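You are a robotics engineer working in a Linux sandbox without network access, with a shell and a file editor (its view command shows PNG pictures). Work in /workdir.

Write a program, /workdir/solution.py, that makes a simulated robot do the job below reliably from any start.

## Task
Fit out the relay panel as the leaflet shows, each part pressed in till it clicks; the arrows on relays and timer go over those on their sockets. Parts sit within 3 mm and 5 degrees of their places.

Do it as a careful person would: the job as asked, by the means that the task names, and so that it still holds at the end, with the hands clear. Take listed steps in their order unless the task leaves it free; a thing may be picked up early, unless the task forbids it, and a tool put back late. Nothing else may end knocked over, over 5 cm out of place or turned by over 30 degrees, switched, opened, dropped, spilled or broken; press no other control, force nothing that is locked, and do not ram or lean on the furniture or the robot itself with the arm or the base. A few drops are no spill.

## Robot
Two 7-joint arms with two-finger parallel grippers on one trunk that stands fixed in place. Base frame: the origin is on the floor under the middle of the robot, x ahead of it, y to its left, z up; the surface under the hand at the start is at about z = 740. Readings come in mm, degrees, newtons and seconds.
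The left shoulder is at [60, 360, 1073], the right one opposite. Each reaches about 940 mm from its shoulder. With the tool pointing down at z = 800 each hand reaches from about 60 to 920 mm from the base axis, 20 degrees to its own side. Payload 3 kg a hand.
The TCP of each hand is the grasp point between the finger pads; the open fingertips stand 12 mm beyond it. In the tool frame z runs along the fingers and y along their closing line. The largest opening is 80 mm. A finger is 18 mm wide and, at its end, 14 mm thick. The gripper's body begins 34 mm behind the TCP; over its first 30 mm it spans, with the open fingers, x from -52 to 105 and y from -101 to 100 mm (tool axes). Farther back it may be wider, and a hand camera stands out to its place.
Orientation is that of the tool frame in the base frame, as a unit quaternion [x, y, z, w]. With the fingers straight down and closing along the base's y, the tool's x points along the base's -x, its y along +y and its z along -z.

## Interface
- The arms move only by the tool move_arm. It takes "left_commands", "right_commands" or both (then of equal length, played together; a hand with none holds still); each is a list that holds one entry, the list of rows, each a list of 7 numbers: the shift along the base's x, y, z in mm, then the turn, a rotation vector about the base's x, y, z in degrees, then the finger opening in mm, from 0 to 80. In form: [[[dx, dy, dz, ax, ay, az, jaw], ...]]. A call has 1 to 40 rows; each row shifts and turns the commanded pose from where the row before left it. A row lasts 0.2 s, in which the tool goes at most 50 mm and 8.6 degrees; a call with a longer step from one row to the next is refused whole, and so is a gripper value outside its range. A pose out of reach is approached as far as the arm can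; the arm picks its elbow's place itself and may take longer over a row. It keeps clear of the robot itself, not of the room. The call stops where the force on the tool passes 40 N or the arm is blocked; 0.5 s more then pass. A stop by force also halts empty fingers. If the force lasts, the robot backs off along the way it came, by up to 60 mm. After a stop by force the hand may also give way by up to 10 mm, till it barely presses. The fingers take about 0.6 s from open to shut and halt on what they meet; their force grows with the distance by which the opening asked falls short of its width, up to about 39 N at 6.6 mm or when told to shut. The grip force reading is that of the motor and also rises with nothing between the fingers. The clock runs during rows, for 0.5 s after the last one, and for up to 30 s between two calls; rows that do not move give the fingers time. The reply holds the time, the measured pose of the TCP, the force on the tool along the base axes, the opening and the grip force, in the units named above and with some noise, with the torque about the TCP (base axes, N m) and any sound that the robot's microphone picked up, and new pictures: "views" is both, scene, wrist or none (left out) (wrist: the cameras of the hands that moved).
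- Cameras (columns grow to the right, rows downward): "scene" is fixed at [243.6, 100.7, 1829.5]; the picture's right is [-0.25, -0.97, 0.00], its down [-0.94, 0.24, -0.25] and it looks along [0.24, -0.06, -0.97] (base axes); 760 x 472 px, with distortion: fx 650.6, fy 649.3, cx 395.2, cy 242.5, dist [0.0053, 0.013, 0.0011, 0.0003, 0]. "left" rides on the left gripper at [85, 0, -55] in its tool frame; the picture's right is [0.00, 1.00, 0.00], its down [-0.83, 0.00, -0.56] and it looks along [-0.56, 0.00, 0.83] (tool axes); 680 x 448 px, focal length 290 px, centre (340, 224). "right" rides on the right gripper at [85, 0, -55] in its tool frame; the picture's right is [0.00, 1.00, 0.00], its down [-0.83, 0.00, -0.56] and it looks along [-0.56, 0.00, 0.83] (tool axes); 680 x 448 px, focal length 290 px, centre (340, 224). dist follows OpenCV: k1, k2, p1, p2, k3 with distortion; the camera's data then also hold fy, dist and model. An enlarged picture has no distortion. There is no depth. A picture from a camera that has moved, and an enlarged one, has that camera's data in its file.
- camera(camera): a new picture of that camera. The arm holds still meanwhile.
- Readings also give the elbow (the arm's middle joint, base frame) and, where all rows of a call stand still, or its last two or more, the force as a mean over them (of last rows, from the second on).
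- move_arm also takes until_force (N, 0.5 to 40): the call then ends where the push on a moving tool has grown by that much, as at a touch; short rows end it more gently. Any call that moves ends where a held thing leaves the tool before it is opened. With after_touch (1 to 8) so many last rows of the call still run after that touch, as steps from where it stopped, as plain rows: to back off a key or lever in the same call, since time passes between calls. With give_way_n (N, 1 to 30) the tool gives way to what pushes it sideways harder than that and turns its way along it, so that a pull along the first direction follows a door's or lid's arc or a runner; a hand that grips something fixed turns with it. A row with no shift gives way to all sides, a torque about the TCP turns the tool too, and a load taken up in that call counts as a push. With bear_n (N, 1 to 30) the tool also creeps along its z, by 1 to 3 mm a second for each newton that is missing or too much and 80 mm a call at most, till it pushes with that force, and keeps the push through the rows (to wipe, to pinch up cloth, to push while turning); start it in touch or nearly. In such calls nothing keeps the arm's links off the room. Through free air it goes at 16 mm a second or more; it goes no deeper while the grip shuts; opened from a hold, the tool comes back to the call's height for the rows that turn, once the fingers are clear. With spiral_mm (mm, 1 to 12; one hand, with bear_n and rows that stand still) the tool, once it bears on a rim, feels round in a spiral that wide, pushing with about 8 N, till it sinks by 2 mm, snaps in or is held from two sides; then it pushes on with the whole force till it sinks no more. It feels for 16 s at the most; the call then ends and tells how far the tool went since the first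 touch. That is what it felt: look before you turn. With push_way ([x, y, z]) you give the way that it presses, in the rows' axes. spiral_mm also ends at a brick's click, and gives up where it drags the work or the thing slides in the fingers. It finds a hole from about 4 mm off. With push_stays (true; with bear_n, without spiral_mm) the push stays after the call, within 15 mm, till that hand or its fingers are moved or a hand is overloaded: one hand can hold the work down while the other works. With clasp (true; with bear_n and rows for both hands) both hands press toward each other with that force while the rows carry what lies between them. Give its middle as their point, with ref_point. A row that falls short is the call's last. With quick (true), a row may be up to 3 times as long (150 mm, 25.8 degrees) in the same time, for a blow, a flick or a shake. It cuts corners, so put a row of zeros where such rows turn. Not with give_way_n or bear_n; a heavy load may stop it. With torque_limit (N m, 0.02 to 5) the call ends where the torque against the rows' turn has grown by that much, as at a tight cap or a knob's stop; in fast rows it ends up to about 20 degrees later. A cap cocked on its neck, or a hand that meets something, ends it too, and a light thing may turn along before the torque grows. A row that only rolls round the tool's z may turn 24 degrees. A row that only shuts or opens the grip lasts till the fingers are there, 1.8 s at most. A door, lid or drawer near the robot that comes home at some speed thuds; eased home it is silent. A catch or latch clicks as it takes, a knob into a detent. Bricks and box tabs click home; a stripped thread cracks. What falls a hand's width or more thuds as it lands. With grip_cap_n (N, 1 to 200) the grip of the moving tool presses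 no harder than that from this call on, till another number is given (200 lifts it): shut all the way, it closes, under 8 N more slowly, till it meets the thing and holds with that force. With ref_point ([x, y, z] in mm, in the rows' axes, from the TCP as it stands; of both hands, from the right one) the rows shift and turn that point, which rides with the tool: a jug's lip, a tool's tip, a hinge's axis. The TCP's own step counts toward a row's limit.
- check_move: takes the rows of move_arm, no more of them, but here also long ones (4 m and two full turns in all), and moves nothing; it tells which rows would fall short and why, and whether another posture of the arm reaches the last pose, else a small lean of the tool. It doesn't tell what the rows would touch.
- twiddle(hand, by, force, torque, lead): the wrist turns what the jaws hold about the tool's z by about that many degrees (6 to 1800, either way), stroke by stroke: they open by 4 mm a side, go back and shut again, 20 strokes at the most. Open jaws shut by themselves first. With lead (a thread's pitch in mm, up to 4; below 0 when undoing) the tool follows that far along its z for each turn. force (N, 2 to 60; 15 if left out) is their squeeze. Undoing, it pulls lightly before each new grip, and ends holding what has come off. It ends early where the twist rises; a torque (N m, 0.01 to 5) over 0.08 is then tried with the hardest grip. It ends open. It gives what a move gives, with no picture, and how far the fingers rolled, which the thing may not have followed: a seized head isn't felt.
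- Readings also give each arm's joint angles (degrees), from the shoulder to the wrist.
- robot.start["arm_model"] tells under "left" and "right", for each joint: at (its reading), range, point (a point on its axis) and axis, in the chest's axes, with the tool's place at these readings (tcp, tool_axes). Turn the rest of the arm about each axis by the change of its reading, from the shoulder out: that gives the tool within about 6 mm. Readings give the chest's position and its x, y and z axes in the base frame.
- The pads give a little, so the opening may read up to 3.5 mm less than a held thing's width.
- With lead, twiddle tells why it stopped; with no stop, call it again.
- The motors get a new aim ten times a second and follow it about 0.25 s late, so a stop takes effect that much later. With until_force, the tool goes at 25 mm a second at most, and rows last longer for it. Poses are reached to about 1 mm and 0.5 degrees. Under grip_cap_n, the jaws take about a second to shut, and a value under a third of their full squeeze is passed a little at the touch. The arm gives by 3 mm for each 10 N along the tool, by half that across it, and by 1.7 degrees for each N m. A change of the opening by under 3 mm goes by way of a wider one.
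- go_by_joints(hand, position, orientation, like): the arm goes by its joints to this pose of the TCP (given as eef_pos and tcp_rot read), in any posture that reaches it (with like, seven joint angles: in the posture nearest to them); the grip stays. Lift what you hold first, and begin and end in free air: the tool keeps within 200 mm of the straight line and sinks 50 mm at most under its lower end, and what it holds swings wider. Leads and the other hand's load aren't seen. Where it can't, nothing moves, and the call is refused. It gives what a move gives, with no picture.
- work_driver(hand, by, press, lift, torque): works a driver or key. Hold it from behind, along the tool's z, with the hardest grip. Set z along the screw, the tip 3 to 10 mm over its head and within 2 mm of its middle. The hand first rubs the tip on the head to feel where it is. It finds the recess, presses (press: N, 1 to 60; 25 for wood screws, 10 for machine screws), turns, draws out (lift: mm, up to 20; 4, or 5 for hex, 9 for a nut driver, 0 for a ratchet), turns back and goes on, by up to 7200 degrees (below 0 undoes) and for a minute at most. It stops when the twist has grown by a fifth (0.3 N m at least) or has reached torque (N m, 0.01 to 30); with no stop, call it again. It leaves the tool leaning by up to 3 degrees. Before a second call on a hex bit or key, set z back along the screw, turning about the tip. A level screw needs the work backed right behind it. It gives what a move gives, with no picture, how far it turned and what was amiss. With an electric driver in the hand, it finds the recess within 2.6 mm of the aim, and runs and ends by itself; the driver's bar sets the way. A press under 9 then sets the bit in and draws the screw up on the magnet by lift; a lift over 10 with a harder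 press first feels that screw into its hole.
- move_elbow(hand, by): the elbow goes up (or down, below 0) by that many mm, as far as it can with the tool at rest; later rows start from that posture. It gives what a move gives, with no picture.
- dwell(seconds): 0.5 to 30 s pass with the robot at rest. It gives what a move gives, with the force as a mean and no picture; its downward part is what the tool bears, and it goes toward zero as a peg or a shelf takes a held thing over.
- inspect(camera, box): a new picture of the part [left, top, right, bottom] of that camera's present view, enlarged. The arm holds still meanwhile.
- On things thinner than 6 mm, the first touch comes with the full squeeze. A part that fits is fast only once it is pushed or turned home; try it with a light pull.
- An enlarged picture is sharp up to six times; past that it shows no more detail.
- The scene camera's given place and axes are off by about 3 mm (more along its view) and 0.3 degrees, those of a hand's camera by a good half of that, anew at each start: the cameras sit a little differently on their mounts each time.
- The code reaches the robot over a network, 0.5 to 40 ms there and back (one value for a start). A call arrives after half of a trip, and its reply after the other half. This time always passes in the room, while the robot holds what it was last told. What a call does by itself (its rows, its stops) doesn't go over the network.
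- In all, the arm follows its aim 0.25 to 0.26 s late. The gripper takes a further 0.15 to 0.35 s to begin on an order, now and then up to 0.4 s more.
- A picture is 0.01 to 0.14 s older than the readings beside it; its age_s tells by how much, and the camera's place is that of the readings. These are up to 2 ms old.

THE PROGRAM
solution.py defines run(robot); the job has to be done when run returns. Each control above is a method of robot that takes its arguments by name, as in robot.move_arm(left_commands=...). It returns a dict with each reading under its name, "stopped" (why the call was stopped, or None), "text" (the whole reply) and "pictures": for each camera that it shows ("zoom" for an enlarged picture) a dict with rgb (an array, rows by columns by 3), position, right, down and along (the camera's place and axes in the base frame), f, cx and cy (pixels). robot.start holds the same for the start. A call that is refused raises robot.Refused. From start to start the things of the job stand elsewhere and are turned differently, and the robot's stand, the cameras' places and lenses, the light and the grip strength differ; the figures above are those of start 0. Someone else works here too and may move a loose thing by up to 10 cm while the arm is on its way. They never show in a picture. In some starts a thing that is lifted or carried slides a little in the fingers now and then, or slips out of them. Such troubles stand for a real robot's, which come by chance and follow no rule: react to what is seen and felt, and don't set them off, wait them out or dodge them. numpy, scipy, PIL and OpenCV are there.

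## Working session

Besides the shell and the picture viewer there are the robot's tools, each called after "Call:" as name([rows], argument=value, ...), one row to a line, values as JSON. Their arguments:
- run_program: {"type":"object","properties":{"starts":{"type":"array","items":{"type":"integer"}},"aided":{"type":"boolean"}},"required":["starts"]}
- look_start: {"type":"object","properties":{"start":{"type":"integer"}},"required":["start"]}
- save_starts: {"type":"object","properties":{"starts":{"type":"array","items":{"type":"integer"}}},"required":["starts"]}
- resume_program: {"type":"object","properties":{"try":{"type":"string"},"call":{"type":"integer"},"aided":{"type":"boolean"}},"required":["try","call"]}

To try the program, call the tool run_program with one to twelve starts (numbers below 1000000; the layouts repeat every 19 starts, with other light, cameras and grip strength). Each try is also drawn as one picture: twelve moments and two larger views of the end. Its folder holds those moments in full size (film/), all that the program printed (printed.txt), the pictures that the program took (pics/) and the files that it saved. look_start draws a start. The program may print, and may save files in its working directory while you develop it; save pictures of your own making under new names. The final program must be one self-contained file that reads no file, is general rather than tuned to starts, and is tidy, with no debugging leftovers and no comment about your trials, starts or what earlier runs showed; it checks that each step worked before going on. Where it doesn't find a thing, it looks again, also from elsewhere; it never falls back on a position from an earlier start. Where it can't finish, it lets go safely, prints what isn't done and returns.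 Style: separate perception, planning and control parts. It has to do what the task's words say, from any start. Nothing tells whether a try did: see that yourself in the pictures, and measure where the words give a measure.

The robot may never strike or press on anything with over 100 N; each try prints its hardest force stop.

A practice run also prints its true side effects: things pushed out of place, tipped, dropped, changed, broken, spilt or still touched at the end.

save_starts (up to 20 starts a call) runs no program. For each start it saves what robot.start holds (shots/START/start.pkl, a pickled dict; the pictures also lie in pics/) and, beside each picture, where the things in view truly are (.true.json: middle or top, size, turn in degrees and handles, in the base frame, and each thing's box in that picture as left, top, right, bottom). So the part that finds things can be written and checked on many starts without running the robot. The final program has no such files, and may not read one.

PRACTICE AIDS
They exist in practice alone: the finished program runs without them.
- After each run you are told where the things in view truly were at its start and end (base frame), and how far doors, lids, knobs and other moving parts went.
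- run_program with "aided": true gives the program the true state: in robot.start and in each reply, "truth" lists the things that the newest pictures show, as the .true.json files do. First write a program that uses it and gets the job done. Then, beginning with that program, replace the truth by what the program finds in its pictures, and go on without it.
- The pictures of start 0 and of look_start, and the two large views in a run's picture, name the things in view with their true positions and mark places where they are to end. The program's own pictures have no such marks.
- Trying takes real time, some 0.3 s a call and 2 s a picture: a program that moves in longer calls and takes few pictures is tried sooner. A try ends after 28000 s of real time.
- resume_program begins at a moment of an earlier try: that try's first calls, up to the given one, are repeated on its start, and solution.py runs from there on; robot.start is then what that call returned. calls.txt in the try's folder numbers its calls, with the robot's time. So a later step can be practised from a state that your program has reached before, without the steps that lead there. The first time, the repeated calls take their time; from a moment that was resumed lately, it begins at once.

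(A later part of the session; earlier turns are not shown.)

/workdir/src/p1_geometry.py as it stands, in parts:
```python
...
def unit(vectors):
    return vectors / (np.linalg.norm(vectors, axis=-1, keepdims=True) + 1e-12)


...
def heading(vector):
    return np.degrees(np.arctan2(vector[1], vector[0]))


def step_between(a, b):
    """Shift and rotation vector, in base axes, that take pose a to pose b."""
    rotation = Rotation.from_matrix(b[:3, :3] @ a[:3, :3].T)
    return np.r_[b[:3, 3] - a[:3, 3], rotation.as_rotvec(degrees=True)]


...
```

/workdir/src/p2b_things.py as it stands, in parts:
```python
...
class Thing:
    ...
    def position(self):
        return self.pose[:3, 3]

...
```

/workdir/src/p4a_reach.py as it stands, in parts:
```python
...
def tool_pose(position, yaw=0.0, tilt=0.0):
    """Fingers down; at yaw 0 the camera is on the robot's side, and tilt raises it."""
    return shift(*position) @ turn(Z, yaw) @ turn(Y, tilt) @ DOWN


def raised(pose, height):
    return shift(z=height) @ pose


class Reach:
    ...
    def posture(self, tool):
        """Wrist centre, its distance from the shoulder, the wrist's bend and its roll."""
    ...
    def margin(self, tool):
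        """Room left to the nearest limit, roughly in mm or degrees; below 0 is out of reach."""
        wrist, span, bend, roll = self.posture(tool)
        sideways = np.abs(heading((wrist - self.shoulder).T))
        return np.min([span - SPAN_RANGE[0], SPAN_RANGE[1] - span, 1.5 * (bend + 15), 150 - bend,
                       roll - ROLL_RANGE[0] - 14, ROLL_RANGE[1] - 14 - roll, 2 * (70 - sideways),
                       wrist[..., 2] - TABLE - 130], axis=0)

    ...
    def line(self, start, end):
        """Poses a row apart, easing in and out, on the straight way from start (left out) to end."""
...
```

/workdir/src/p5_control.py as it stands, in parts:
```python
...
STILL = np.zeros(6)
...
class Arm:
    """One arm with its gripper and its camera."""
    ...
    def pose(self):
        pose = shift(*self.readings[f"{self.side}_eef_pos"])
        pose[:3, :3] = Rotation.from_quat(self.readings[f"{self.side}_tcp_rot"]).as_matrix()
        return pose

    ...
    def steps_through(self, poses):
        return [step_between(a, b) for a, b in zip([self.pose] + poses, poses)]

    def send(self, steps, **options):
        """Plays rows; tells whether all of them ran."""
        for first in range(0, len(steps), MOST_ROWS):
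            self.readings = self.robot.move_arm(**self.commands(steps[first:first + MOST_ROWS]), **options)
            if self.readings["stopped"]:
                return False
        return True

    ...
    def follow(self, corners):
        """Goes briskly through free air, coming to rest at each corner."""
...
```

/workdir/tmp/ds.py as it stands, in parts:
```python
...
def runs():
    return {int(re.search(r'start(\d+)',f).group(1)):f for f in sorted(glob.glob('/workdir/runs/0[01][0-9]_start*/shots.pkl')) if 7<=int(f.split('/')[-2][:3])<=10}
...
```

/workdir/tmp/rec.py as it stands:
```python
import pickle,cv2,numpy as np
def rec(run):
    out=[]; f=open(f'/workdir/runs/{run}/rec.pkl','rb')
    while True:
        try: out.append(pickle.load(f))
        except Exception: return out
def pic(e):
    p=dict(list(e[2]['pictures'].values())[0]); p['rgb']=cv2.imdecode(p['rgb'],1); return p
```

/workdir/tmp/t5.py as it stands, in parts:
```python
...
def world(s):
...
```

View /workdir/runs/011_start21/film.png

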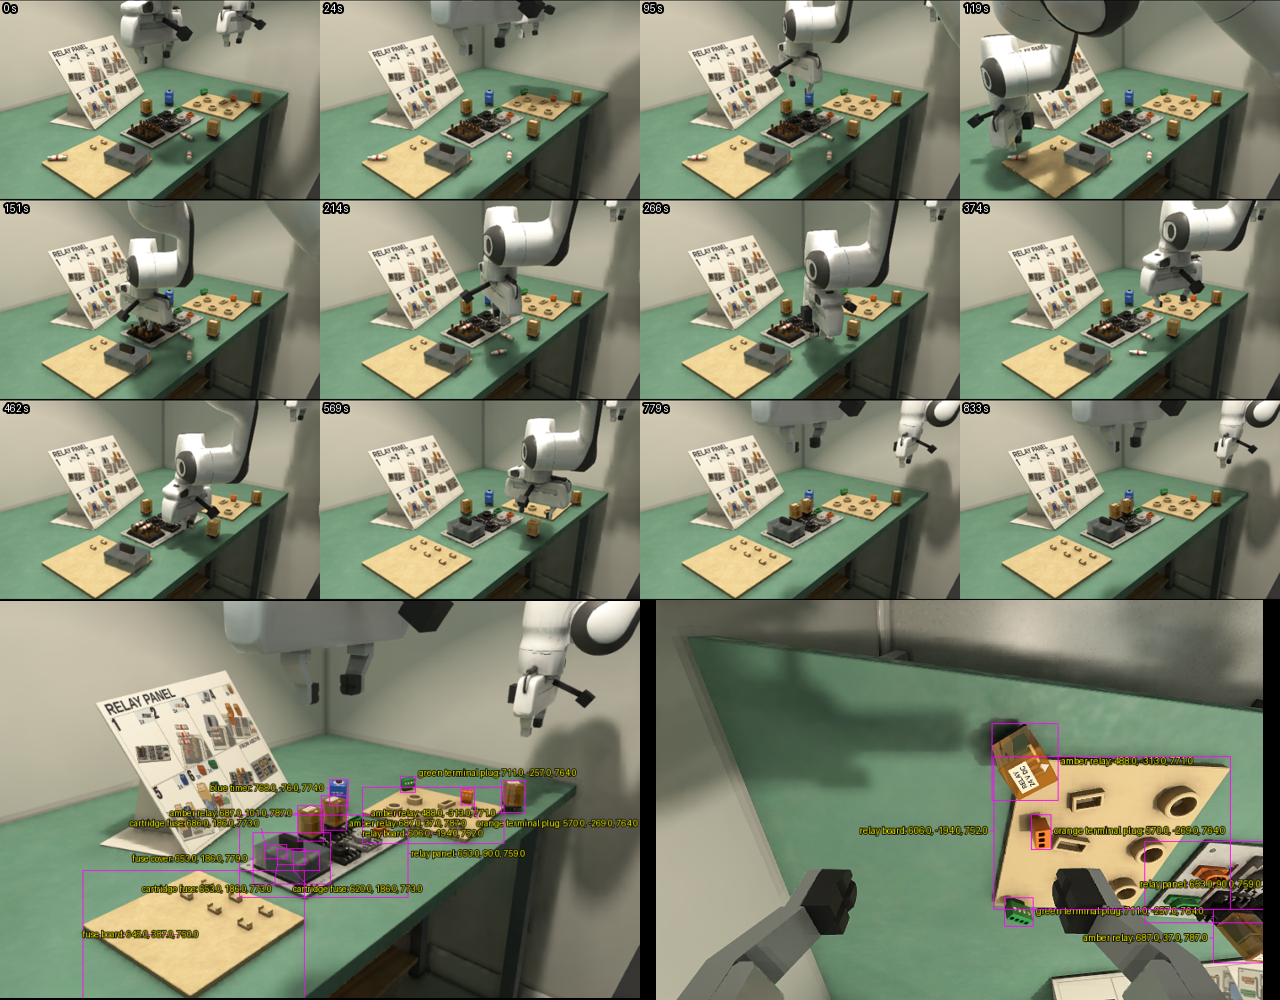

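```bash
cd /workdir && python3 - <<'E'
exec(open('/workdir/tmp/rec.py').read())
R=rec('011_start21')
for i,(n,k,r) in enumerate(R):
    if n=='move_arm' and 'right_commands' in k and (i<34 or 494<i<530) and len(k['right_commands'][0])>3: print(i,r['right_eef_pos'],r['right_joint angles'],r['right_elbow'])
print(R[511][2]['text']); print(R[522][2]['text'][:500])
E=np.array([r['left_elbow'] for n,k,r in R if 'left_elbow' in r]); print(E.min(0),E.max(0))
print(R[0][2]['arm_model']['right'])
E
```

```text
3 [546.9, -172.5, 1039.5] [16.1, -2.5, 4.9, 126.3, 0.2, 56.1, 20.8] [123.7, -334.2, 1393.1]
4 [399.3, -389.3, 1099.5] [4.9, -39.5, -8.6, 150.5, -5.8, 68.8, 0.3] [-74.3, -384.9, 1367.8]
14 [399.5, -340.0, 1051.4] [8.4, -28.3, -5.0, 147.8, -1.6, 72.6, 5.0] [-17.7, -379.8, 1390.1]
16 [400.8, -115.3, 1049.9] [20.2, -15.2, 12.2, 136.5, 10.0, 69.0, 27.4] [46.3, -344.5, 1398.6]
18 [619.5, -115.2, 1050.2] [15.3, 18.4, 8.0, 95.3, 2.2, 77.2, 22.4] [230.2, -301.1, 1346.5]
20 [620.3, -339.2, 1050.5] [2.4, 10.2, -0.4, 106.4, 0.6, 75.4, 1.5] [197.3, -355.2, 1367.8]
22 [400.0, -390.3, 1100.1] [0.4, -38.8, -4.7, 150.1, -3.2, 68.9, -2.1] [-73.2, -367.5, 1369.2]
23 [617.8, 110.1, 923.6] [27.8, 42.4, 16.7, 79.5, -13.0, 60.1, 79.7] [290.6, -212.0, 1251.7]
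25 [661.0, 29.3, 893.0] [17.3, 60.3, 23.7, 52.4, -6.6, 89.0, 38.4] [345.4, -236.0, 1164.6]
27 [573.4, 27.1, 952.0] [6.7, 22.3, 31.5, 114.5, -18.8, 35.7, 12.1] [238.0, -295.3, 1340.4]
29 [660.7, 69.9, 895.2] [9.0, 52.6, 38.6, 75.6, -33.4, 63.3, -65.5] [341.4, -264.4, 1214.9]
31 [691.4, 85.7, 923.2] [10.8, 60.2, 44.7, 60.1, -39.7, 73.0, -126.8] [346.5, -246.1, 1176.4]
33 [401.8, -390.5, 1099.5] [-42.4, -45.8, 31.5, 149.3, 23.1, 73.1, -26.0] [-42.8, -207.2, 1344.0]
496 [463.4, -193.2, 926.3] [-48.5, -15.0, 73.1, 147.9, 23.1, 38.9, -2.1] [80.8, -262.9, 1383.0]
498 [492.7, -411.7, 927.1] [-60.2, -8.5, 54.5, 148.6, 11.9, 37.0, -23.6] [117.1, -325.8, 1393.6]
500 [528.5, -294.4, 927.9] [-60.2, 1.2, 68.1, 141.8, -1.9, 37.8, 1.4] [144.7, -358.1, 1385.6]
503 [484.9, -313.0, 835.0] [-65.3, 23.5, 63.8, 148.0, -46.8, 29.1, -91.4] [191.5, -471.4, 1348.8]
508 [486.9, -313.4, 807.5] [-57.4, 27.6, 54.7, 145.8, -53.7, 28.1, -86.9] [219.2, -481.6, 1331.4]
511 [486.7, -313.0, 801.3] [-53.0, 26.5, 50.4, 145.9, -52.0, 26.0, -87.8] [223.4, -470.9, 1332.3]
512 [486.0, -312.9, 869.1] [-75.1, 16.3, 76.5, 149.4, -32.3, 31.0, -101.7] [166.4, -443.0, 1372.2]
515 [469.8, -204.8, 917.6] [-98.4, 6.9, 117.9, 148.5, -10.4, 35.2, 21.8] [134.0, -374.0, 1393.0]
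517 [492.5, -421.9, 916.7] [-113.3, 13.4, 102.9, 148.1, -22.6, 37.2, 2.1] [111.0, -444.3, 1384.0]
519 [531.2, -308.0, 917.0] [-71.0, 8.7, 76.2, 141.8, -14.3, 36.7, 10.4] [158.4, -398.4, 1381.9]
522 [501.9, -310.3, 862.5] [-70.2, 22.9, 71.3, 145.5, -42.6, 34.2, -55.3] [184.3, -472.0, 1353.1]
525 [469.9, -204.1, 917.0] [-90.5, 9.2, 109.7, 148.3, -15.2, 35.7, 25.6] [137.9, -382.7, 1387.8]
527 [492.8, -421.4, 918.0] [-109.7, 18.7, 98.7, 147.5, -30.1, 39.3, 7.2] [106.9, -471.4, 1376.0]
529 [531.0, -307.9, 916.1] [-74.7, 13.7, 79.5, 141.0, -21.4, 38.7, 15.3] [161.5, -424.7, 1375.9]
time: 702.9
left_eef_pos: [399.9, 389.4, 1099.6]
left_tcp_rot: [-0.001, 1.0, 0.001, -0.001]
left_wrist_force: [-0.5, -0.6, 0.4]
left_ft_torque: [0.0, -0.02, 0.02]
left_width: 49.4
left_gripper_force: 0.0
left_joint angles: [-17.8, -39.6, 11.2, 150.3, 7.5, 69.1, -11.7]
left_elbow: [-67.3, 302.6, 1368.0]
right_eef_pos: [486.7, -313.0, 801.3]
right_tcp_rot: [0.91, -0.414, -0.002, 0.001]
right_wrist_force: [1.1, -0.2, -0.6]
right_ft_torque: [0.05, 0.01, 0.0]
right_width: 49.8
right_gripper_force: 0.2
right_joint angles: [-53.0, 26.5, 50.4, 145.9, -52.0, 26.0, -87.8]
right_elbow: [223.4, -470.9, 1332.3]
right joints allow a turn about the tool's z of: [290.0, -130.0]
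the right forearm leant on something, up to 42 N
chest position: [-0.1, -0.3, 1073.1]
chest axes: [[1.0, 0.0, 0.0001], [0.0, 1.0, 0.0001], [-0.0001, -0.0001, 1.0]]
hardest press of base, trunk or arm so far: 38 N
stops so far: 1
stopped in row 5 (right hand): the arm was blocked; the commanded pose is now the measured one
time: 725.3
left_eef_pos: [399.9, 389.7, 1099.6]
left_tcp_rot: [-0.001, 1.0, 0.001, -0.001]
left_wrist_force: [0.1, -0.1, -0.1]
left_ft_torque: [0.0, -0.01, -0.01]
left_width: 49.4
left_gripper_force: 0.1
left_joint angles: [-17.8, -39.6, 11.2, 150.3, 7.5, 69.1, -11.7]
left_elbow: [-67.3, 302.6, 1368.0]
right_eef_pos: [501.9, -310.3, 862.5]
right_tcp_rot: [0.721, -0.693, 0.005, 0.003]
right_wrist_force: [0.0, 0.4, 0.9]
right_ft_torque: [-0.02, -0.02, 0.01]
right_width: 80.0
right_gripper_force: 
[ -75.8  226.4 1139.4] [ 368.9  511.9 1399.3]
{'at': [16.16, -1.14, 4.95, 127.8, 0.11, 53.33, 21.01], 'range': [[-164.0, 164.0], [-99.0, 99.0], [-164.0, 164.0], [6.0, 174.0], [-164.0, 164.0], [-33.0, 179.0], [-209.0, 119.0]], 'point': [[60.0, -360.0, 0.0], [60.0, -360.0, 0.0], [54.0, -361.7, 315.9], [130.9, -332.0, 317.6], [464.3, -203.6, 154.5], [464.3, -203.6, 154.5], [546.5, -172.0, 47.5]], 'axis': [[0.0, 0.0, 1.0], [-0.2783, 0.9605, 0.0], [-0.0191, -0.0055, 0.9998], [-0.3602, 0.9329, -0.0017], [0.7487, 0.288, -0.5971], [-0.3591, 0.9333, -0.0001], [0.0001, -0.0001, -1.0]], 'slides': [False, False, False, False, False, False, False], 'tcp': [546.5, -172.0, -52.5], 'tool_axes': [[-1.0, -0.0005, -0.0001], [-0.0005, 1.0, -0.0001], [0.0001, -0.0001, -1.0]]}
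```

```bash
cd /workdir && cat > tmp/t7.py <<'E'
exec(open('/workdir/tmp/t5.py').read().rsplit('if __name__',1)[0])
for s in sorted(runs(),key=lambda s:s%19):
    table,things=world(s); print(s%19,table.min(0),table.max(0),'min y part',round(min(t.position[1] for t in things)))
E
OMP_NUM_THREADS=1 python3 tmp/t7.py
cat > solution.py <<'E'
import glob,pickle
for f in sorted(glob.glob('/workdir/src/p[0-5]*.py')): exec(compile(open(f).read(),f,'exec'))
def run(robot):
    A={h:Arm(robot,h) for h in('left','right')}
    for a in A.values(): a.follow([raised(a.pose, max(1040 - a.pose[2, 3], 0)), a.rest])
    a=A['left']
    def show(tag): r=a.readings; print(tag,r['time'],r['left_eef_pos'],np.round(r['left_joint angles']).astype(int).tolist(),np.round(r['left_elbow']).astype(int).tolist(),r['stopped'] or '')
    a.follow([tool_pose([500,300,930])]); show('at')
    a.send([np.r_[0,0,0,0,0,8.]]*15); show('yaw+120 by 8')
    a.send([np.r_[0,0,0,0,0,-8.]]*15); show('back')
    a.send([np.r_[0,0,0,0,0,20.]]*6); show('yaw+120 by 20')
    a.send([np.r_[0,0,0,0,0,-20.]]*6); show('back')
    a.send([np.r_[0,0,0,0,0,-20.]]*6); show('yaw-120 by 20')
    a.send([np.r_[0,0,0,0,0,20.]]*6); show('back')
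    a.send([np.r_[1,0,0,0,0,-8.]]*20); show('yaw-160 by 8 with shift')
    a.readings=robot.move_elbow(hand='left',by=100); show('elbow up'); print(a.readings['text'].split('\n')[-3:])
    a.readings=robot.move_elbow(hand='left',by=100); show('elbow up')
    a.send([np.r_[-1,0,0,0,0,8.]]*20); show('back')
    a.readings=robot.go_by_joints(hand='left',position=[500,300,930],orientation=[0,1,0,0],like=[-8,-5,0,145,0,40,-8]); show('joints')
    aim=tool_pose([500,300,930]); rng=np.random.default_rng(0)
    def off(): return np.round(step_between(aim,a.pose),1)[[0,1,2,5]].tolist()
    for k in range(8):
        g=tool_pose([rng.uniform(450,750),rng.uniform(0,350),930],rng.uniform(-90,30)); P=[aim]+a.reach.line(aim,g)
        a.send([step_between(p,q) for p,q in zip(P,P[1:])]); aim=g; o=[off()]
        for i in range(3): a.send([STILL]*4); o.append(off())
        a.send([np.r_[0,0,-3.,0,0,0]]*8); aim=raised(aim,-24); o.append('down'); o.append(off())
        a.send([np.r_[0,0,-.8,0,0,0]]*5); aim=raised(aim,-4); o.append(off())
        a.send([np.r_[0,0,-.8,0,0,0]]*5); aim=raised(aim,-4); o.append(off())
        print(*o)
E
```

```text
0 [ 285. -630.] [1086.  711.] min y part -359
1 [ 333. -780.] [1137.  561.] min y part -429
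2 [ 390. -582.] [1197.  765.] min y part -313
3 [ 381. -738.] [1188.  612.] min y part -365
4 [ 426. -732.] [1191.  609.] min y part -454
5 [ 285. -630.] [1083.  711.] min y part -373
6 [ 285. -630.] [1086.  708.] min y part -334
7 [ 378. -681.] [1188.  663.] min y part -398
8 [ 378. -630.] [1185.  711.] min y part -327
9 [ 378. -627.] [1182.  714.] min y part -334
10 [ 426. -678.] [1197.  663.] min y part -388
11 [ 426. -777.] [1197.  564.] min y part -510
12 [ 285. -582.] [1086.  762.] min y part -310
13 [ 381. -678.] [1185.  660.] min y part -374
14 [ 474. -780.] [1188.  564.] min y part -411
15 [ 285. -681.] [1083.  663.] min y part -422
16 [ 336. -783.] [1137.  561.] min y part -519
17 [ 333. -678.] [1137.  657.] min y part -352
18 [ 429. -783.] [1197.  564.] min y part -482
```

Call:
run_program(starts=[21], aided=true)

```text
start 21: the program ran to its end; ended at 135 s after 72 calls; force stops 0; side effects: none; picture: runs/012_start21/film.png
truly, at the start (base frame, mm): relay panel middle [654.0, 90.0, 759.0], turned -90.0 degrees; cartridge fuse middle [465.0, 203.0, 747.0], turned -57.0 degrees; cartridge fuse middle [540.0, 110.0, 747.0], turned 174.0 degrees; cartridge fuse middle [732.0, 455.0, 757.0], turned -137.0 degrees; fuse cover middle [575.0, 338.0, 775.0], turned 100.0 degrees; amber relay middle [488.0, -313.0, 771.0], turned -139.0 degrees; amber relay middle [769.0, 62.0, 771.0], turned -93.0 degrees; amber relay middle [476.0, 54.0, 771.0], turned 7.0 degrees; blue timer middle [768.0, -76.0, 774.0], turned -149.0 degrees; green terminal plug middle [711.0, -257.0, 764.0], turned -112.0 degrees; orange terminal plug middle [570.0, -269.0, 764.0], turned -163.0 degrees; relay board middle [606.0, -194.0, 752.0], turned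 -86.0 degrees; fuse board middle [645.0, 387.0, 750.0], turned -88.0 degrees
truly, at the end (base frame, mm): relay panel middle [654.0, 90.0, 759.0], turned -90.0 degrees; cartridge fuse middle [465.0, 203.0, 747.0], turned -57.0 degrees; cartridge fuse middle [540.0, 110.0, 747.0], turned 174.0 degrees; cartridge fuse middle [732.0, 455.0, 757.0], turned -137.0 degrees; fuse cover middle [575.0, 338.0, 775.0], turned 100.0 degrees; amber relay middle [488.0, -313.0, 771.0], turned -139.0 degrees; amber relay middle [769.0, 62.0, 771.0], turned -93.0 degrees; amber relay middle [476.0, 54.0, 771.0], turned 7.0 degrees; blue timer middle [768.0, -76.0, 774.0], turned -149.0 degrees; green terminal plug middle [711.0, -257.0, 764.0], turned -112.0 degrees; orange terminal plug middle [570.0, -269.0, 764.0], turned -163.0 degrees; fuse board middle [645.0, 387.0, 750.0], turned -88.0 degrees
at 9.4 [500.7, 300.3, 932.1] [6, -4, 1, 147, 0, 37, 8] [116, 351, 1397] 
yaw+120 by 8 14.7 [500.8, 300.4, 930.4] [-77, -42, 85, 143, 53, 56, 90] [94, 137, 1314] 
back 18.2 [500.7, 300.1, 931.4] [-67, -16, 76, 146, 24, 40, -10] [108, 270, 1383] 
yaw+120 by 20 19.9 [500.7, 300.3, 931.5] [-77, -42, 85, 143, 53, 56, 91] [91, 139, 1314] 
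back 21.7 [500.6, 299.9, 930.5] [-68, -16, 77, 146, 24, 41, -10] [109, 269, 1381] 
yaw-120 by 20 23.4 [499.9, 300.1, 930.5] [-46, -7, 55, 147, 10, 37, -120] [112, 318, 1392] 
back 25.2 [500.4, 300.2, 930.5] [-66, -15, 76, 146, 23, 40, -9] [109, 270, 1384] 
yaw-160 by 8 with shift 29.7 [520.0, 300.6, 930.7] [-46, -2, 53, 144, 3, 38, -154] [135, 340, 1390] 
elbow up 30.5 [520.0, 300.6, 930.6] [-46, -2, 53, 144, 3, 38, -154] [135, 340, 1390] 
['right_elbow: [-76.9, -382.8, 1367.6]', 'chest position: [0.0, -0.1, 1073.1]', 'chest axes: [[1.0, 0.0, 0.0], [0.0, 1.0, 0.0], [0.0, 0.0, 1.0]]']
elbow up 31.3 [520.0, 300.6, 930.7] [-46, -2, 53, 144, 3, 38, -154] [135, 340, 1390] 
back 35.8 [500.4, 300.1, 930.1] [-66, -15, 75, 146, 23, 40, -8] [107, 272, 1382] 
joints 38.3 [499.9, 299.9, 930.5] [-8, -4, 16, 147, 2, 37, 6] [116, 346, 1393] 
[1.8, 0.2, 0.2, 0.0] [0.9, 0.3, -0.2, 0.2] [0.9, 0.3, -0.2, 0.2] [0.9, 0.3, -0.2, 0.2] down [0.6, -0.6, 0.5, 0.2] [0.3, 0.1, -0.5, 0.2] [0.4, 0.1, -0.1, 0.2]
[0.8, -1.2, 0.4, -0.1] [0.7, -1.2, 0.3, -0.1] [0.7, -1.2, 0.3, -0.1] [0.7, -1.2, 0.3, -0.1] down [0.0, 0.2, 0.1, -0.1] [-0.4, 0.3, -0.5, -0.1] [0.0, -0.0, -0.9, -0.1]
[1.7, 0.5, 0.4, 0.1] [1.6, 0.8, 0.4, 0.2] [1.6, 0.7, 0.3, 0.2] [1.6, 0.7, 0.3, 0.2] down [0.9, 0.1, -0.1, 0.2] [0.4, 0.4, -0.1, 0.2] [0.4, 0.2, -0.6, 0.2]
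[1.2, 0.5, -0.6, 0.2] [1.2, 0.4, -0.4, 0.2] [1.2, 0.4, -0.4, 0.2] [1.2, 0.4, -0.5, 0.2] down [0.8, 0.5, -0.5, 0.2] [0.8, 0.6, 0.0, 0.2] [1.0, 0.4, 0.3, 0.2]
[-0.1, -0.1, 0.3, -0.2] [-0.0, 0.1, 0.4, -0.3] [-0.0, 0.1, 0.4, -0.3] [-0.0, 0.1, 0.4, -0.3] down [0.1, 1.0, -0.7, -0.3] [0.4, 0.9, 0.1, -0.3] [-0.7, -0.2, 0.2, -0.3]
[-0.3, 1.6, 0.1, 0.1] [-0.2, 1.4, 0.4, 0.1] [-0.2, 1.4, 0.5, 0.1] [-0.2, 1.4, 0.5, 0.1] down [0.5, 0.2, 0.9, 0.1] [0.7, 0.3, -0.4, 0.1] [0.1, 0.5, 0.3, 0.1]
[0.2, 0.9, -0.1, 0.1] [0.2, 0.9, -0.1, 0.1] [0.3, 0.9, -0.1, 0.1] [0.2, 0.9, -0.1, 0.1] down [0.2, 0.5, -0.3, 0.0] [-0.0, 0.7, 0.5, 0.1] [-0.0, 0.3, 0.4, 0.1]
[-0.2, 0.7, -0.5, 0.0] [-0.1, 0.6, -0.6, -0.1] [-0.1, 0.6, -0.6, -0.1] [-0.1, 0.6, -0.5, -0.1] down [1.1, 1.5, 0.0, -0.1] [0.6, 0.4, -0.2, -0.1] [-0.1, 1.0, -0.5, -0.1]
```

```bash
cd /workdir && cat > solution.py <<'E'
import glob,pickle
for f in sorted(glob.glob('/workdir/src/p[0-5]*.py')): exec(compile(open(f).read(),f,'exec'))
def run(robot):
    A={h:Arm(robot,h) for h in('left','right')}
    for a in A.values(): a.follow([raised(a.pose, max(1040 - a.pose[2, 3], 0)), a.rest])
    a=A['right']; R=a.reach; rng=np.random.default_rng(int(robot.start['left_eef_pos'][0]*10))
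    def out():
        w=R.posture(a.pose)[0]-R.shoulder; e=a.readings['right_elbow']-R.shoulder
        return round(np.cross(unit(w*[1,1,0]),e)[2]*-1)
    q=lambda:np.round(a.readings['right_joint angles']).astype(int).tolist()
    for k in range(22):
        while True:
            g=tool_pose([rng.uniform(330,660),rng.uniform(-430,100),rng.uniform(880,960)],rng.uniform(-180,180),rng.choice([0,0,0,20,-20,45,-45]))
            P=R.line(a.pose,g)
            if R.margin(g)>0 and R.margin(np.array(P)).min()>-9: break
        r0=R.posture(a.pose)[3]; S=a.steps_through(P); o=[]
        for i in range(0,len(S),5): a.send(S[i:i+5]); o.append(out())
        q1=q(); w,_,bend,roll=R.posture(a.pose); t=a.readings['time']
        like=list(a.readings['right_joint angles']); like[0]=float(R.sign*heading(w-R.shoulder)); like[2]=0.; like[6]=float(roll)
        try: a.readings=robot.go_by_joints(hand='right',position=a.readings['right_eef_pos'],orientation=a.readings['right_tcp_rot'],like=like)
        except robot.Refused as e: print(e)
        print(f'roll {r0:.0f}>{roll:.0f}',*o,q1,'->',q(),out(),round(a.readings['time']-t,1))
E
```

```text
(no output)
```

Call:
run_program(starts=[20,18], aided=true)

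```text
start 20: the program ran to its end; ended at 152 s after 110 calls; force stops 0; side effects: none; picture: runs/013_start20/film.png
truly, at the start (base frame, mm): relay panel middle [528.0, -87.0, 759.0], turned -4.0 degrees; cartridge fuse middle [421.0, 117.0, 757.0], turned 22.0 degrees; cartridge fuse middle [676.0, 93.0, 747.0], turned -156.0 degrees; cartridge fuse middle [491.0, 103.0, 757.0], turned 98.0 degrees; fuse cover middle [607.0, 197.0, 775.0], turned -95.0 degrees; amber relay middle [543.0, -283.0, 781.0], turned 159.0 degrees; amber relay middle [388.0, -409.0, 771.0], turned -87.0 degrees; amber relay middle [358.0, -289.0, 757.0], turned -109.0 degrees; blue timer middle [641.0, -429.0, 784.0], turned 59.0 degrees; green terminal plug middle [488.0, -404.0, 757.0], turned -122.0 degrees; orange terminal plug middle [435.0, -229.0, 754.0], turned 54.0 degrees; fuse board middle [526.0, 176.0, 750.0], turned -86.0 degrees; relay board middle [531.0, -380.0, 752.0], turned -89.0 degrees; relay panel leaflet middle [854.0, -186.0, 873.0], turned -110.0 degrees
truly, at the end (base frame, mm): relay panel middle [528.0, -87.0, 759.0], turned -4.0 degrees; cartridge fuse middle [421.0, 117.0, 757.0], turned 22.0 degrees; cartridge fuse middle [676.0, 93.0, 747.0], turned -156.0 degrees; cartridge fuse middle [491.0, 103.0, 757.0], turned 98.0 degrees; fuse cover middle [607.0, 197.0, 775.0], turned -95.0 degrees; amber relay middle [543.0, -283.0, 781.0], turned 159.0 degrees; amber relay middle [358.0, -289.0, 757.0], turned -109.0 degrees; blue timer middle [641.0, -429.0, 784.0], turned 59.0 degrees; green terminal plug middle [488.0, -404.0, 757.0], turned -122.0 degrees; orange terminal plug middle [435.0, -229.0, 754.0], turned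 54.0 degrees; fuse board middle [526.0, 176.0, 750.0], turned -86.0 degrees; relay board middle [531.0, -380.0, 752.0], turned -89.0 degrees
roll -5>-20 -4 13 15 [14, 25, 7, 107, -12, 67, -18] -> [17, 25, 4, 107, -11, 67, -19] 9 0.9
roll -20>-119 11 17 32 37 [3, 25, 19, 112, -12, 44, -111] -> [16, 24, 5, 112, -3, 43, -118] 10 1.2
roll -119>-108 6 -3 [29, -2, 19, 142, 0, 39, -108] -> [29, -1, 19, 142, 1, 39, -109] -2 1.2
roll -108>-122 20 22 [26, 15, 16, 122, -6, 44, -118] -> [38, 15, 3, 122, -2, 43, -121] 6 1.1
roll -122>-15 -7 -12 -32 -38 -30 [33, 56, -20, 56, 2, 114, -22] -> [26, 54, -7, 56, -7, 114, -17] -12 1.2
roll -15>17 -20 -15 -7 [11, 2, -22, 139, 21, 80, 17] -> [-8, 2, -2, 139, 20, 80, 17] 0 1.3
roll 17>-75 1 1 6 7 9 [0, 8, 12, 129, -2, 43, -73] -> [7, 8, 5, 129, -1, 43, -74] 8 1.0
roll -75>-19 11 38 39 [50, 34, 18, 98, -26, 94, -13] -> [60, 32, 6, 98, -20, 92, -17] 11 1.0
roll -19>64 0 -6 -9 -11 -20 -21 [30, 10, -22, 127, 6, 44, 60] -> [13, 10, -5, 127, 1, 44, 63] -2 1.3
roll 64>21 -1 -1 -2 [20, -4, 4, 156, 1, 28, 20] -> [20, -4, 4, 156, 1, 28, 20] -2 0.9
roll 21>-105 1 -11 -17 [3, 17, -10, 120, 5, 43, -108] -> [-2, 17, -5, 120, 2, 43, -106] -4 0.9
roll -105>83 -6 0 4 -10 -23 [4, -23, 11, 170, 8, 32, 78] -> [9, -23, 5, 170, 3, 32, 81] -11 1.0
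roll 83>-102 -8 -2 -1 8 22 35 [28, 27, 17, 108, -11, 47, -95] -> [37, 26, 8, 108, -5, 46, -99] 13 1.0
roll -102>-148 10 2 [8, 3, 4, 140, 17, 53, -148] -> [8, 3, 4, 140, 17, 53, -148] 2 0.7
roll -148>-9 2 -6 -8 -13 -13 [-5, -8, 15, 160, 5, 28, -12] -> [6, -8, 4, 160, 1, 28, -10] -4 1.1
roll -9>-63 -2 -2 -3 [19, -2, 8, 143, 1, 39, -64] -> [19, -2, 8, 143, 1, 39, -63] -3 0.9
roll -63>-61 -5 -4 [13, -8, 7, 155, -31, 38, -62] -> [18, -8, 2, 155, -32, 39, -62] -2 1.0
roll -61>-77 3 5 [17, 19, 3, 113, -28, 49, -76] -> [17, 19, 3, 113, -28, 49, -76] 5 0.7
roll -77>32 -2 -4 -8 -16 -15 [12, 13, -14, 129, 5, 39, 28] -> [-1, 12, -2, 129, 0, 39, 31] -4 1.2
roll 32>86 -1 -25 -25 [18, -16, 18, 159, 8, 37, 80] -> [29, -16, 6, 159, 3, 37, 84] -11 1.1
roll 86>-192 -4 1 8 8 -1 -13 -20 -19 [47, 16, -13, 118, -2, 65, -195] -> [33, 16, 1, 118, -6, 65, -192] 2 1.2
roll -192>-99 1 2 -1 -3 [33, -10, 6, 149, 2, 41, -100] -> [37, -10, 1, 149, 0, 41, -99] 0 0.8

start 18: the program ran to its end; ended at 168 s after 121 calls; force stops 0; side effects: none; picture: runs/013_start18/film.png
truly, at the start (base frame, mm): relay panel middle [639.0, -125.0, 759.0], turned -88.0 degrees; cartridge fuse middle [616.0, 143.0, 757.0], turned 31.0 degrees; cartridge fuse middle [513.0, -29.0, 747.0], turned -78.0 degrees; cartridge fuse middle [775.0, 93.0, 747.0], turned -56.0 degrees; fuse cover middle [568.0, 267.0, 775.0], turned -120.0 degrees; amber relay middle [767.0, -81.0, 771.0], turned 54.0 degrees; amber relay middle [623.0, -408.0, 777.0], turned 90.0 degrees; amber relay middle [489.0, -111.0, 771.0], turned 82.0 degrees; blue timer middle [477.0, -293.0, 774.0], turned 165.0 degrees; green terminal plug middle [757.0, -422.0, 754.0], turned 116.0 degrees; orange terminal plug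 middle [472.0, -482.0, 754.0], turned 122.0 degrees; fuse board middle [606.0, 191.0, 750.0], turned -90.0 degrees; relay board middle [624.0, -390.0, 752.0], turned -90.0 degrees
truly, at the end (base frame, mm): relay panel middle [639.0, -125.0, 759.0], turned -88.0 degrees; cartridge fuse middle [616.0, 143.0, 757.0], turned 31.0 degrees; cartridge fuse middle [513.0, -29.0, 747.0], turned -78.0 degrees; cartridge fuse middle [775.0, 93.0, 747.0], turned -56.0 degrees; fuse cover middle [568.0, 267.0, 775.0], turned -120.0 degrees; amber relay middle [767.0, -81.0, 771.0], turned 54.0 degrees; amber relay middle [623.0, -408.0, 777.0], turned 90.0 degrees; amber relay middle [489.0, -111.0, 771.0], turned 82.0 degrees; blue timer middle [477.0, -293.0, 774.0], turned 165.0 degrees; green terminal plug middle [757.0, -422.0, 754.0], turned 116.0 degrees; orange terminal plug middle [472.0, -482.0, 754.0], turned 122.0 degrees; relay board middle [624.0, -390.0, 752.0], turned -90.0 degrees
roll -5>-121 15 48 121 148 [98, -29, -86, 150, 49, 15, -110] -> [34, -1, -23, 146, 80, 38, -128] 3 2.5
roll -121>-48 14 4 -1 [22, -12, 2, 158, -27, 44, -49] -> [22, -12, 2, 158, -27, 44, -49] -1 0.7
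roll -48>-16 2 1 0 [22, 17, 1, 121, -1, 42, -16] -> [22, 17, 1, 121, -1, 42, -16] 0 0.7
roll -16>-156 8 18 33 42 45 [10, 24, 23, 108, -12, 50, -148] -> [26, 22, 5, 109, -3, 49, -154] 9 1.3
roll -156>-129 -10 -11 [38, 26, -5, 118, -22, 20, -131] -> [35, 26, -3, 118, -24, 20, -130] -8 0.8
roll -129>-56 -8 -5 -2 [52, 14, -1, 123, 0, 43, -56] -> [52, 14, -1, 123, 0, 44, -56] -3 0.8
roll -56>-180 3 -4 -3 -7 [25, 10, -6, 128, 1, 87, -181] -> [20, 10, 0, 128, 0, 87, -180] -1 0.9
roll -180>-128 6 13 14 [39, 24, 8, 108, -4, 48, -126] -> [42, 23, 4, 108, -2, 48, -127] 9 0.9
roll -129>22 0 -4 -1 7 19 20 [27, -9, -21, 154, -6, 35, 26] -> [16, -8, -9, 154, -3, 35, 24] 8 1.2
roll 22>-185 2 0 -2 1 5 38 55 [0, 25, 22, 124, -27, 13, -164] -> [12, 24, 11, 125, -11, 12, -175] 30 1.1
roll -186>-83 -4 -1 9 11 [35, -17, -6, 170, -4, 27, -80] -> [32, -17, -3, 170, -2, 27, -82] 4 0.8
roll -83>-159 23 -13 -38 [37, 15, -28, 126, 29, 83, -163] -> [10, 14, 0, 127, 23, 80, -158] 2 1.5
roll -158>-3 -1 -6 -17 -8 21 29 [10, 15, 25, 120, -7, 91, 2] -> [32, 14, 2, 120, -3, 91, -2] 3 1.4
roll -3>-189 3 -2 0 -3 -12 -18 -16 [15, 38, -7, 87, -4, 99, -192] -> [12, 38, -3, 87, -7, 99, -190] -6 0.8
roll -189>-1 -4 -5 -4 -10 -30 -35 [53, 36, -17, 86, 11, 60, -7] -> [45, 35, -7, 86, 4, 60, -3] -11 1.0
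roll -1>-107 0 8 8 7 [30, 4, 16, 143, 35, 34, -106] -> [43, 4, 3, 143, 36, 34, -107] 3 1.1
roll -107>-181 2 13 20 [29, -20, -10, 160, -4, 60, -178] -> [22, -20, -2, 159, -1, 60, -180] 4 1.0
roll -181>-190 -8 -7 [13, 12, -11, 122, -8, 90, -192] -> [4, 12, -1, 122, -10, 91, -190] -1 1.0
roll -190>-64 0 -1 4 4 4 [25, 14, 5, 121, -2, 45, -63] -> [25, 14, 5, 121, -2, 45, -63] 4 0.8
roll -64>67 4 2 -54 -153 [76, 42, -41, 119, 42, -8, 5] -> [76, 41, -46, 122, 7, -9, 37] -144 1.4
roll 67>-131 -3 111 130 133 130 134 132 [-9, 34, 56, 120, -67, 38, -106] -> [23, 21, 20, 123, -41, 24, -120] 38 1.7
roll -131>-107 21 6 1 5 [-5, 6, 4, 138, -1, 36, -107] -> [-5, 6, 4, 138, -1, 36, -107] 5 0.8
```

```bash
cd /workdir; ls; wc -l src/*.py; cat build.py; cat tmp/hook.py
```

```text
__pycache__
build.py
dev.py
devlib.py
pics
runs
shots
solution.py
src
start0
tmp
   16 src/p0_head.py
   80 src/p1_geometry.py
  160 src/p2a_shapes.py
  223 src/p2b_things.py
  128 src/p3a_view.py
  151 src/p3b_search.py
  120 src/p3c_edges.py
   84 src/p3d_find.py
  105 src/p3e_world.py
   87 src/p4a_reach.py
  106 src/p4b_room.py
  155 src/p4c_moves.py
   44 src/p4d_choice.py
  109 src/p5_control.py
  341 src/p6_job.py
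 1909 total
import glob,sys
parts=[open(f).read().rstrip('\n') for f in sorted(glob.glob('/workdir/src/p*.py'))]
s='\n\n\n'.join(parts)+'\n'
if 'dev' in sys.argv: s+=open('/workdir/tmp/hook.py').read()
open('/workdir/solution.py','w').write(s); compile(s,'solution.py','exec'); print(len(s.splitlines()),'lines')


# ---- dev hook ----
import pickle, time, traceback
_real_run = run
class _Rec:
    def __init__(s, robot):
        s.r, s.start, s.Refused = robot, robot.start, robot.Refused
        s.f = open('rec.pkl', 'wb'); s.n = 0; s.log = open('log.txt', 'w', buffering=1); s.dump('start', {}, robot.start); s.truth = {}
    def dump(s, name, kw, reply):
        r = dict(reply)
        r['pictures'] = {k: {**p, 'rgb': cv2.imencode('.png', np.asarray(p['rgb']))[1]} for k, p in (reply.get('pictures') or {}).items()}
        pickle.dump((name, kw, r), s.f); s.f.flush()
    def __getattr__(s, name):
        def call(**kw):
            s.n += 1
            try: r = getattr(s.r, name)(**kw)
            except s.Refused as e:
                s.dump(name, kw, {'refused': str(e)}); print(f'#{s.n} REFUSED', e, file=s.log); raise
            s.dump(name, kw, r)
            if name == 'move_arm':
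                h = 'left' if 'left_commands' in kw else 'right'; rows = np.array(kw[h + '_commands'][0])
                extra = [l[:90] for l in r['text'].split('\n') if l.startswith('heard') or 'reach' in l]
                print(f"#{s.n} t{r['time']:.0f} {h[0]} n{len(rows)} d{np.round(rows.sum(0)[:3],1).tolist()} uf{kw.get('until_force',0):.0f} -> {r[h+'_eef_pos']} F{r[h+'_wrist_force']} w{r[h+'_width']}", (r['stopped'] or '')[:95], *extra, file=s.log)
            else: print(f'#{s.n} {name}', r['text'][:150] if name == 'check_move' and 'short' in r['text'] else '', file=s.log)
            return r
        return call
def _fmt(v):
    if isinstance(v, Sighting): return f'S({_fmt(v.thing)} c{v.colours:.2f} e{v.edges:.2f})'
    if isinstance(v, Thing): return f'{v.kind.name}@{_fmt(v.pose)}'
    if isinstance(v, Move): return f'Move({_fmt(v.part)} {v.side} grasp{np.round(v.grasp[:3,3],1).tolist()} lean{angle_between(v.grasp[:3,2],-Z):.1f} w{v.width} gap{v.gap} rel{v.release} -> {_fmt(v.goal)} {v.slot and v.slot.name} c{v.cost:.1f})'
    if isinstance(v, Slot): return v.name
    if isinstance(v, np.ndarray) and v.shape == (4, 4): return f'{np.round(v[:3,3],1).tolist()}y{heading(v[:3,0]):.1f}t{angle_between(v[:3,2],Z):.1f}'
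    if isinstance(v, np.ndarray): return str(np.round(v, 1).tolist())
    if isinstance(v, (float, np.floating)): return f'{v:.2f}'
    if isinstance(v, tuple): return '(' + ', '.join(map(_fmt, v)) + ')'
    if isinstance(v, (bool, np.bool_, str, type(None))): return str(v)
    if isinstance(v, list) and v and isinstance(v[0], Sighting): return ' '.join(map(_fmt, v))
    return '.'
def _trace(log):
    def wrap(f, name, pre, post=None):
        def g(*a, **k):
            if pre: print('>', name, *[_fmt(x) for x in a[1:]], file=log)
            t = time.time()
            try: r = f(*a, **k)
            except Trouble as e: print('!', name, e, file=log); raise
            if r is not None or post: print('<', name, _fmt(r), post(*a) if post else '', f'[{time.time()-t:.1f}s]', file=log)
            return r
        return g
    for n in 'survey look_round calibrate study choose choose_for_held pick let_go put_down press_in confirm empty_hand fill'.split(): setattr(Job, n, wrap(getattr(Job, n), n, True))
    World.refit_panel = wrap(World.refit_panel, 'refit_panel', False, lambda w, *a: _fmt(w.panel))
    World.update = wrap(World.update, 'update', False, lambda w, *a: ' | '.join(_fmt(t) for t in w.things))
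    for n in ('disturbed',): setattr(World, n, wrap(getattr(World, n), n, False))
    World.in_slot = wrap(World.in_slot, 'in_slot', False, lambda w, s, slot: _fmt(s) + ' seat ' + _fmt(w.panel.pose @ slot.seat))
    G = globals()
    G['fit_in_hand'] = wrap(G['fit_in_hand'], 'fit_in_hand', False, lambda v, k, p: 'from ' + _fmt(p))
    G['fit_mount'] = wrap(G['fit_mount'], 'fit_mount', False)
    G['find'] = wrap(G['find'], 'find', False)
    _refine = G['refine']
    def refine2(evidence, pose, reach=3.0, freedom=None):
        r = _refine(evidence, pose, reach, freedom)
        if freedom is ON_TABLE: print('< hover', _fmt(r), 'from', _fmt(pose), file=log)
        return r
    G['refine'] = refine2
def run(robot):
    cv2.setNumThreads(1)
    r = _Rec(robot); _trace(r.log); t = time.time()
    import builtins
    G = globals(); lines = []
    def quiet(*a, **k):
        if 'file' in k: return builtins.print(*a, **k)
        builtins.print('PRINT', *a, file=r.log)
        if not str(a[0]).endswith(': home'): builtins.print(f'#{r.n}', *a)
    G['print'] = quiet
    _real_run(r); builtins.print('real', round(time.time() - t), 'cpu', round(time.process_time()))
```

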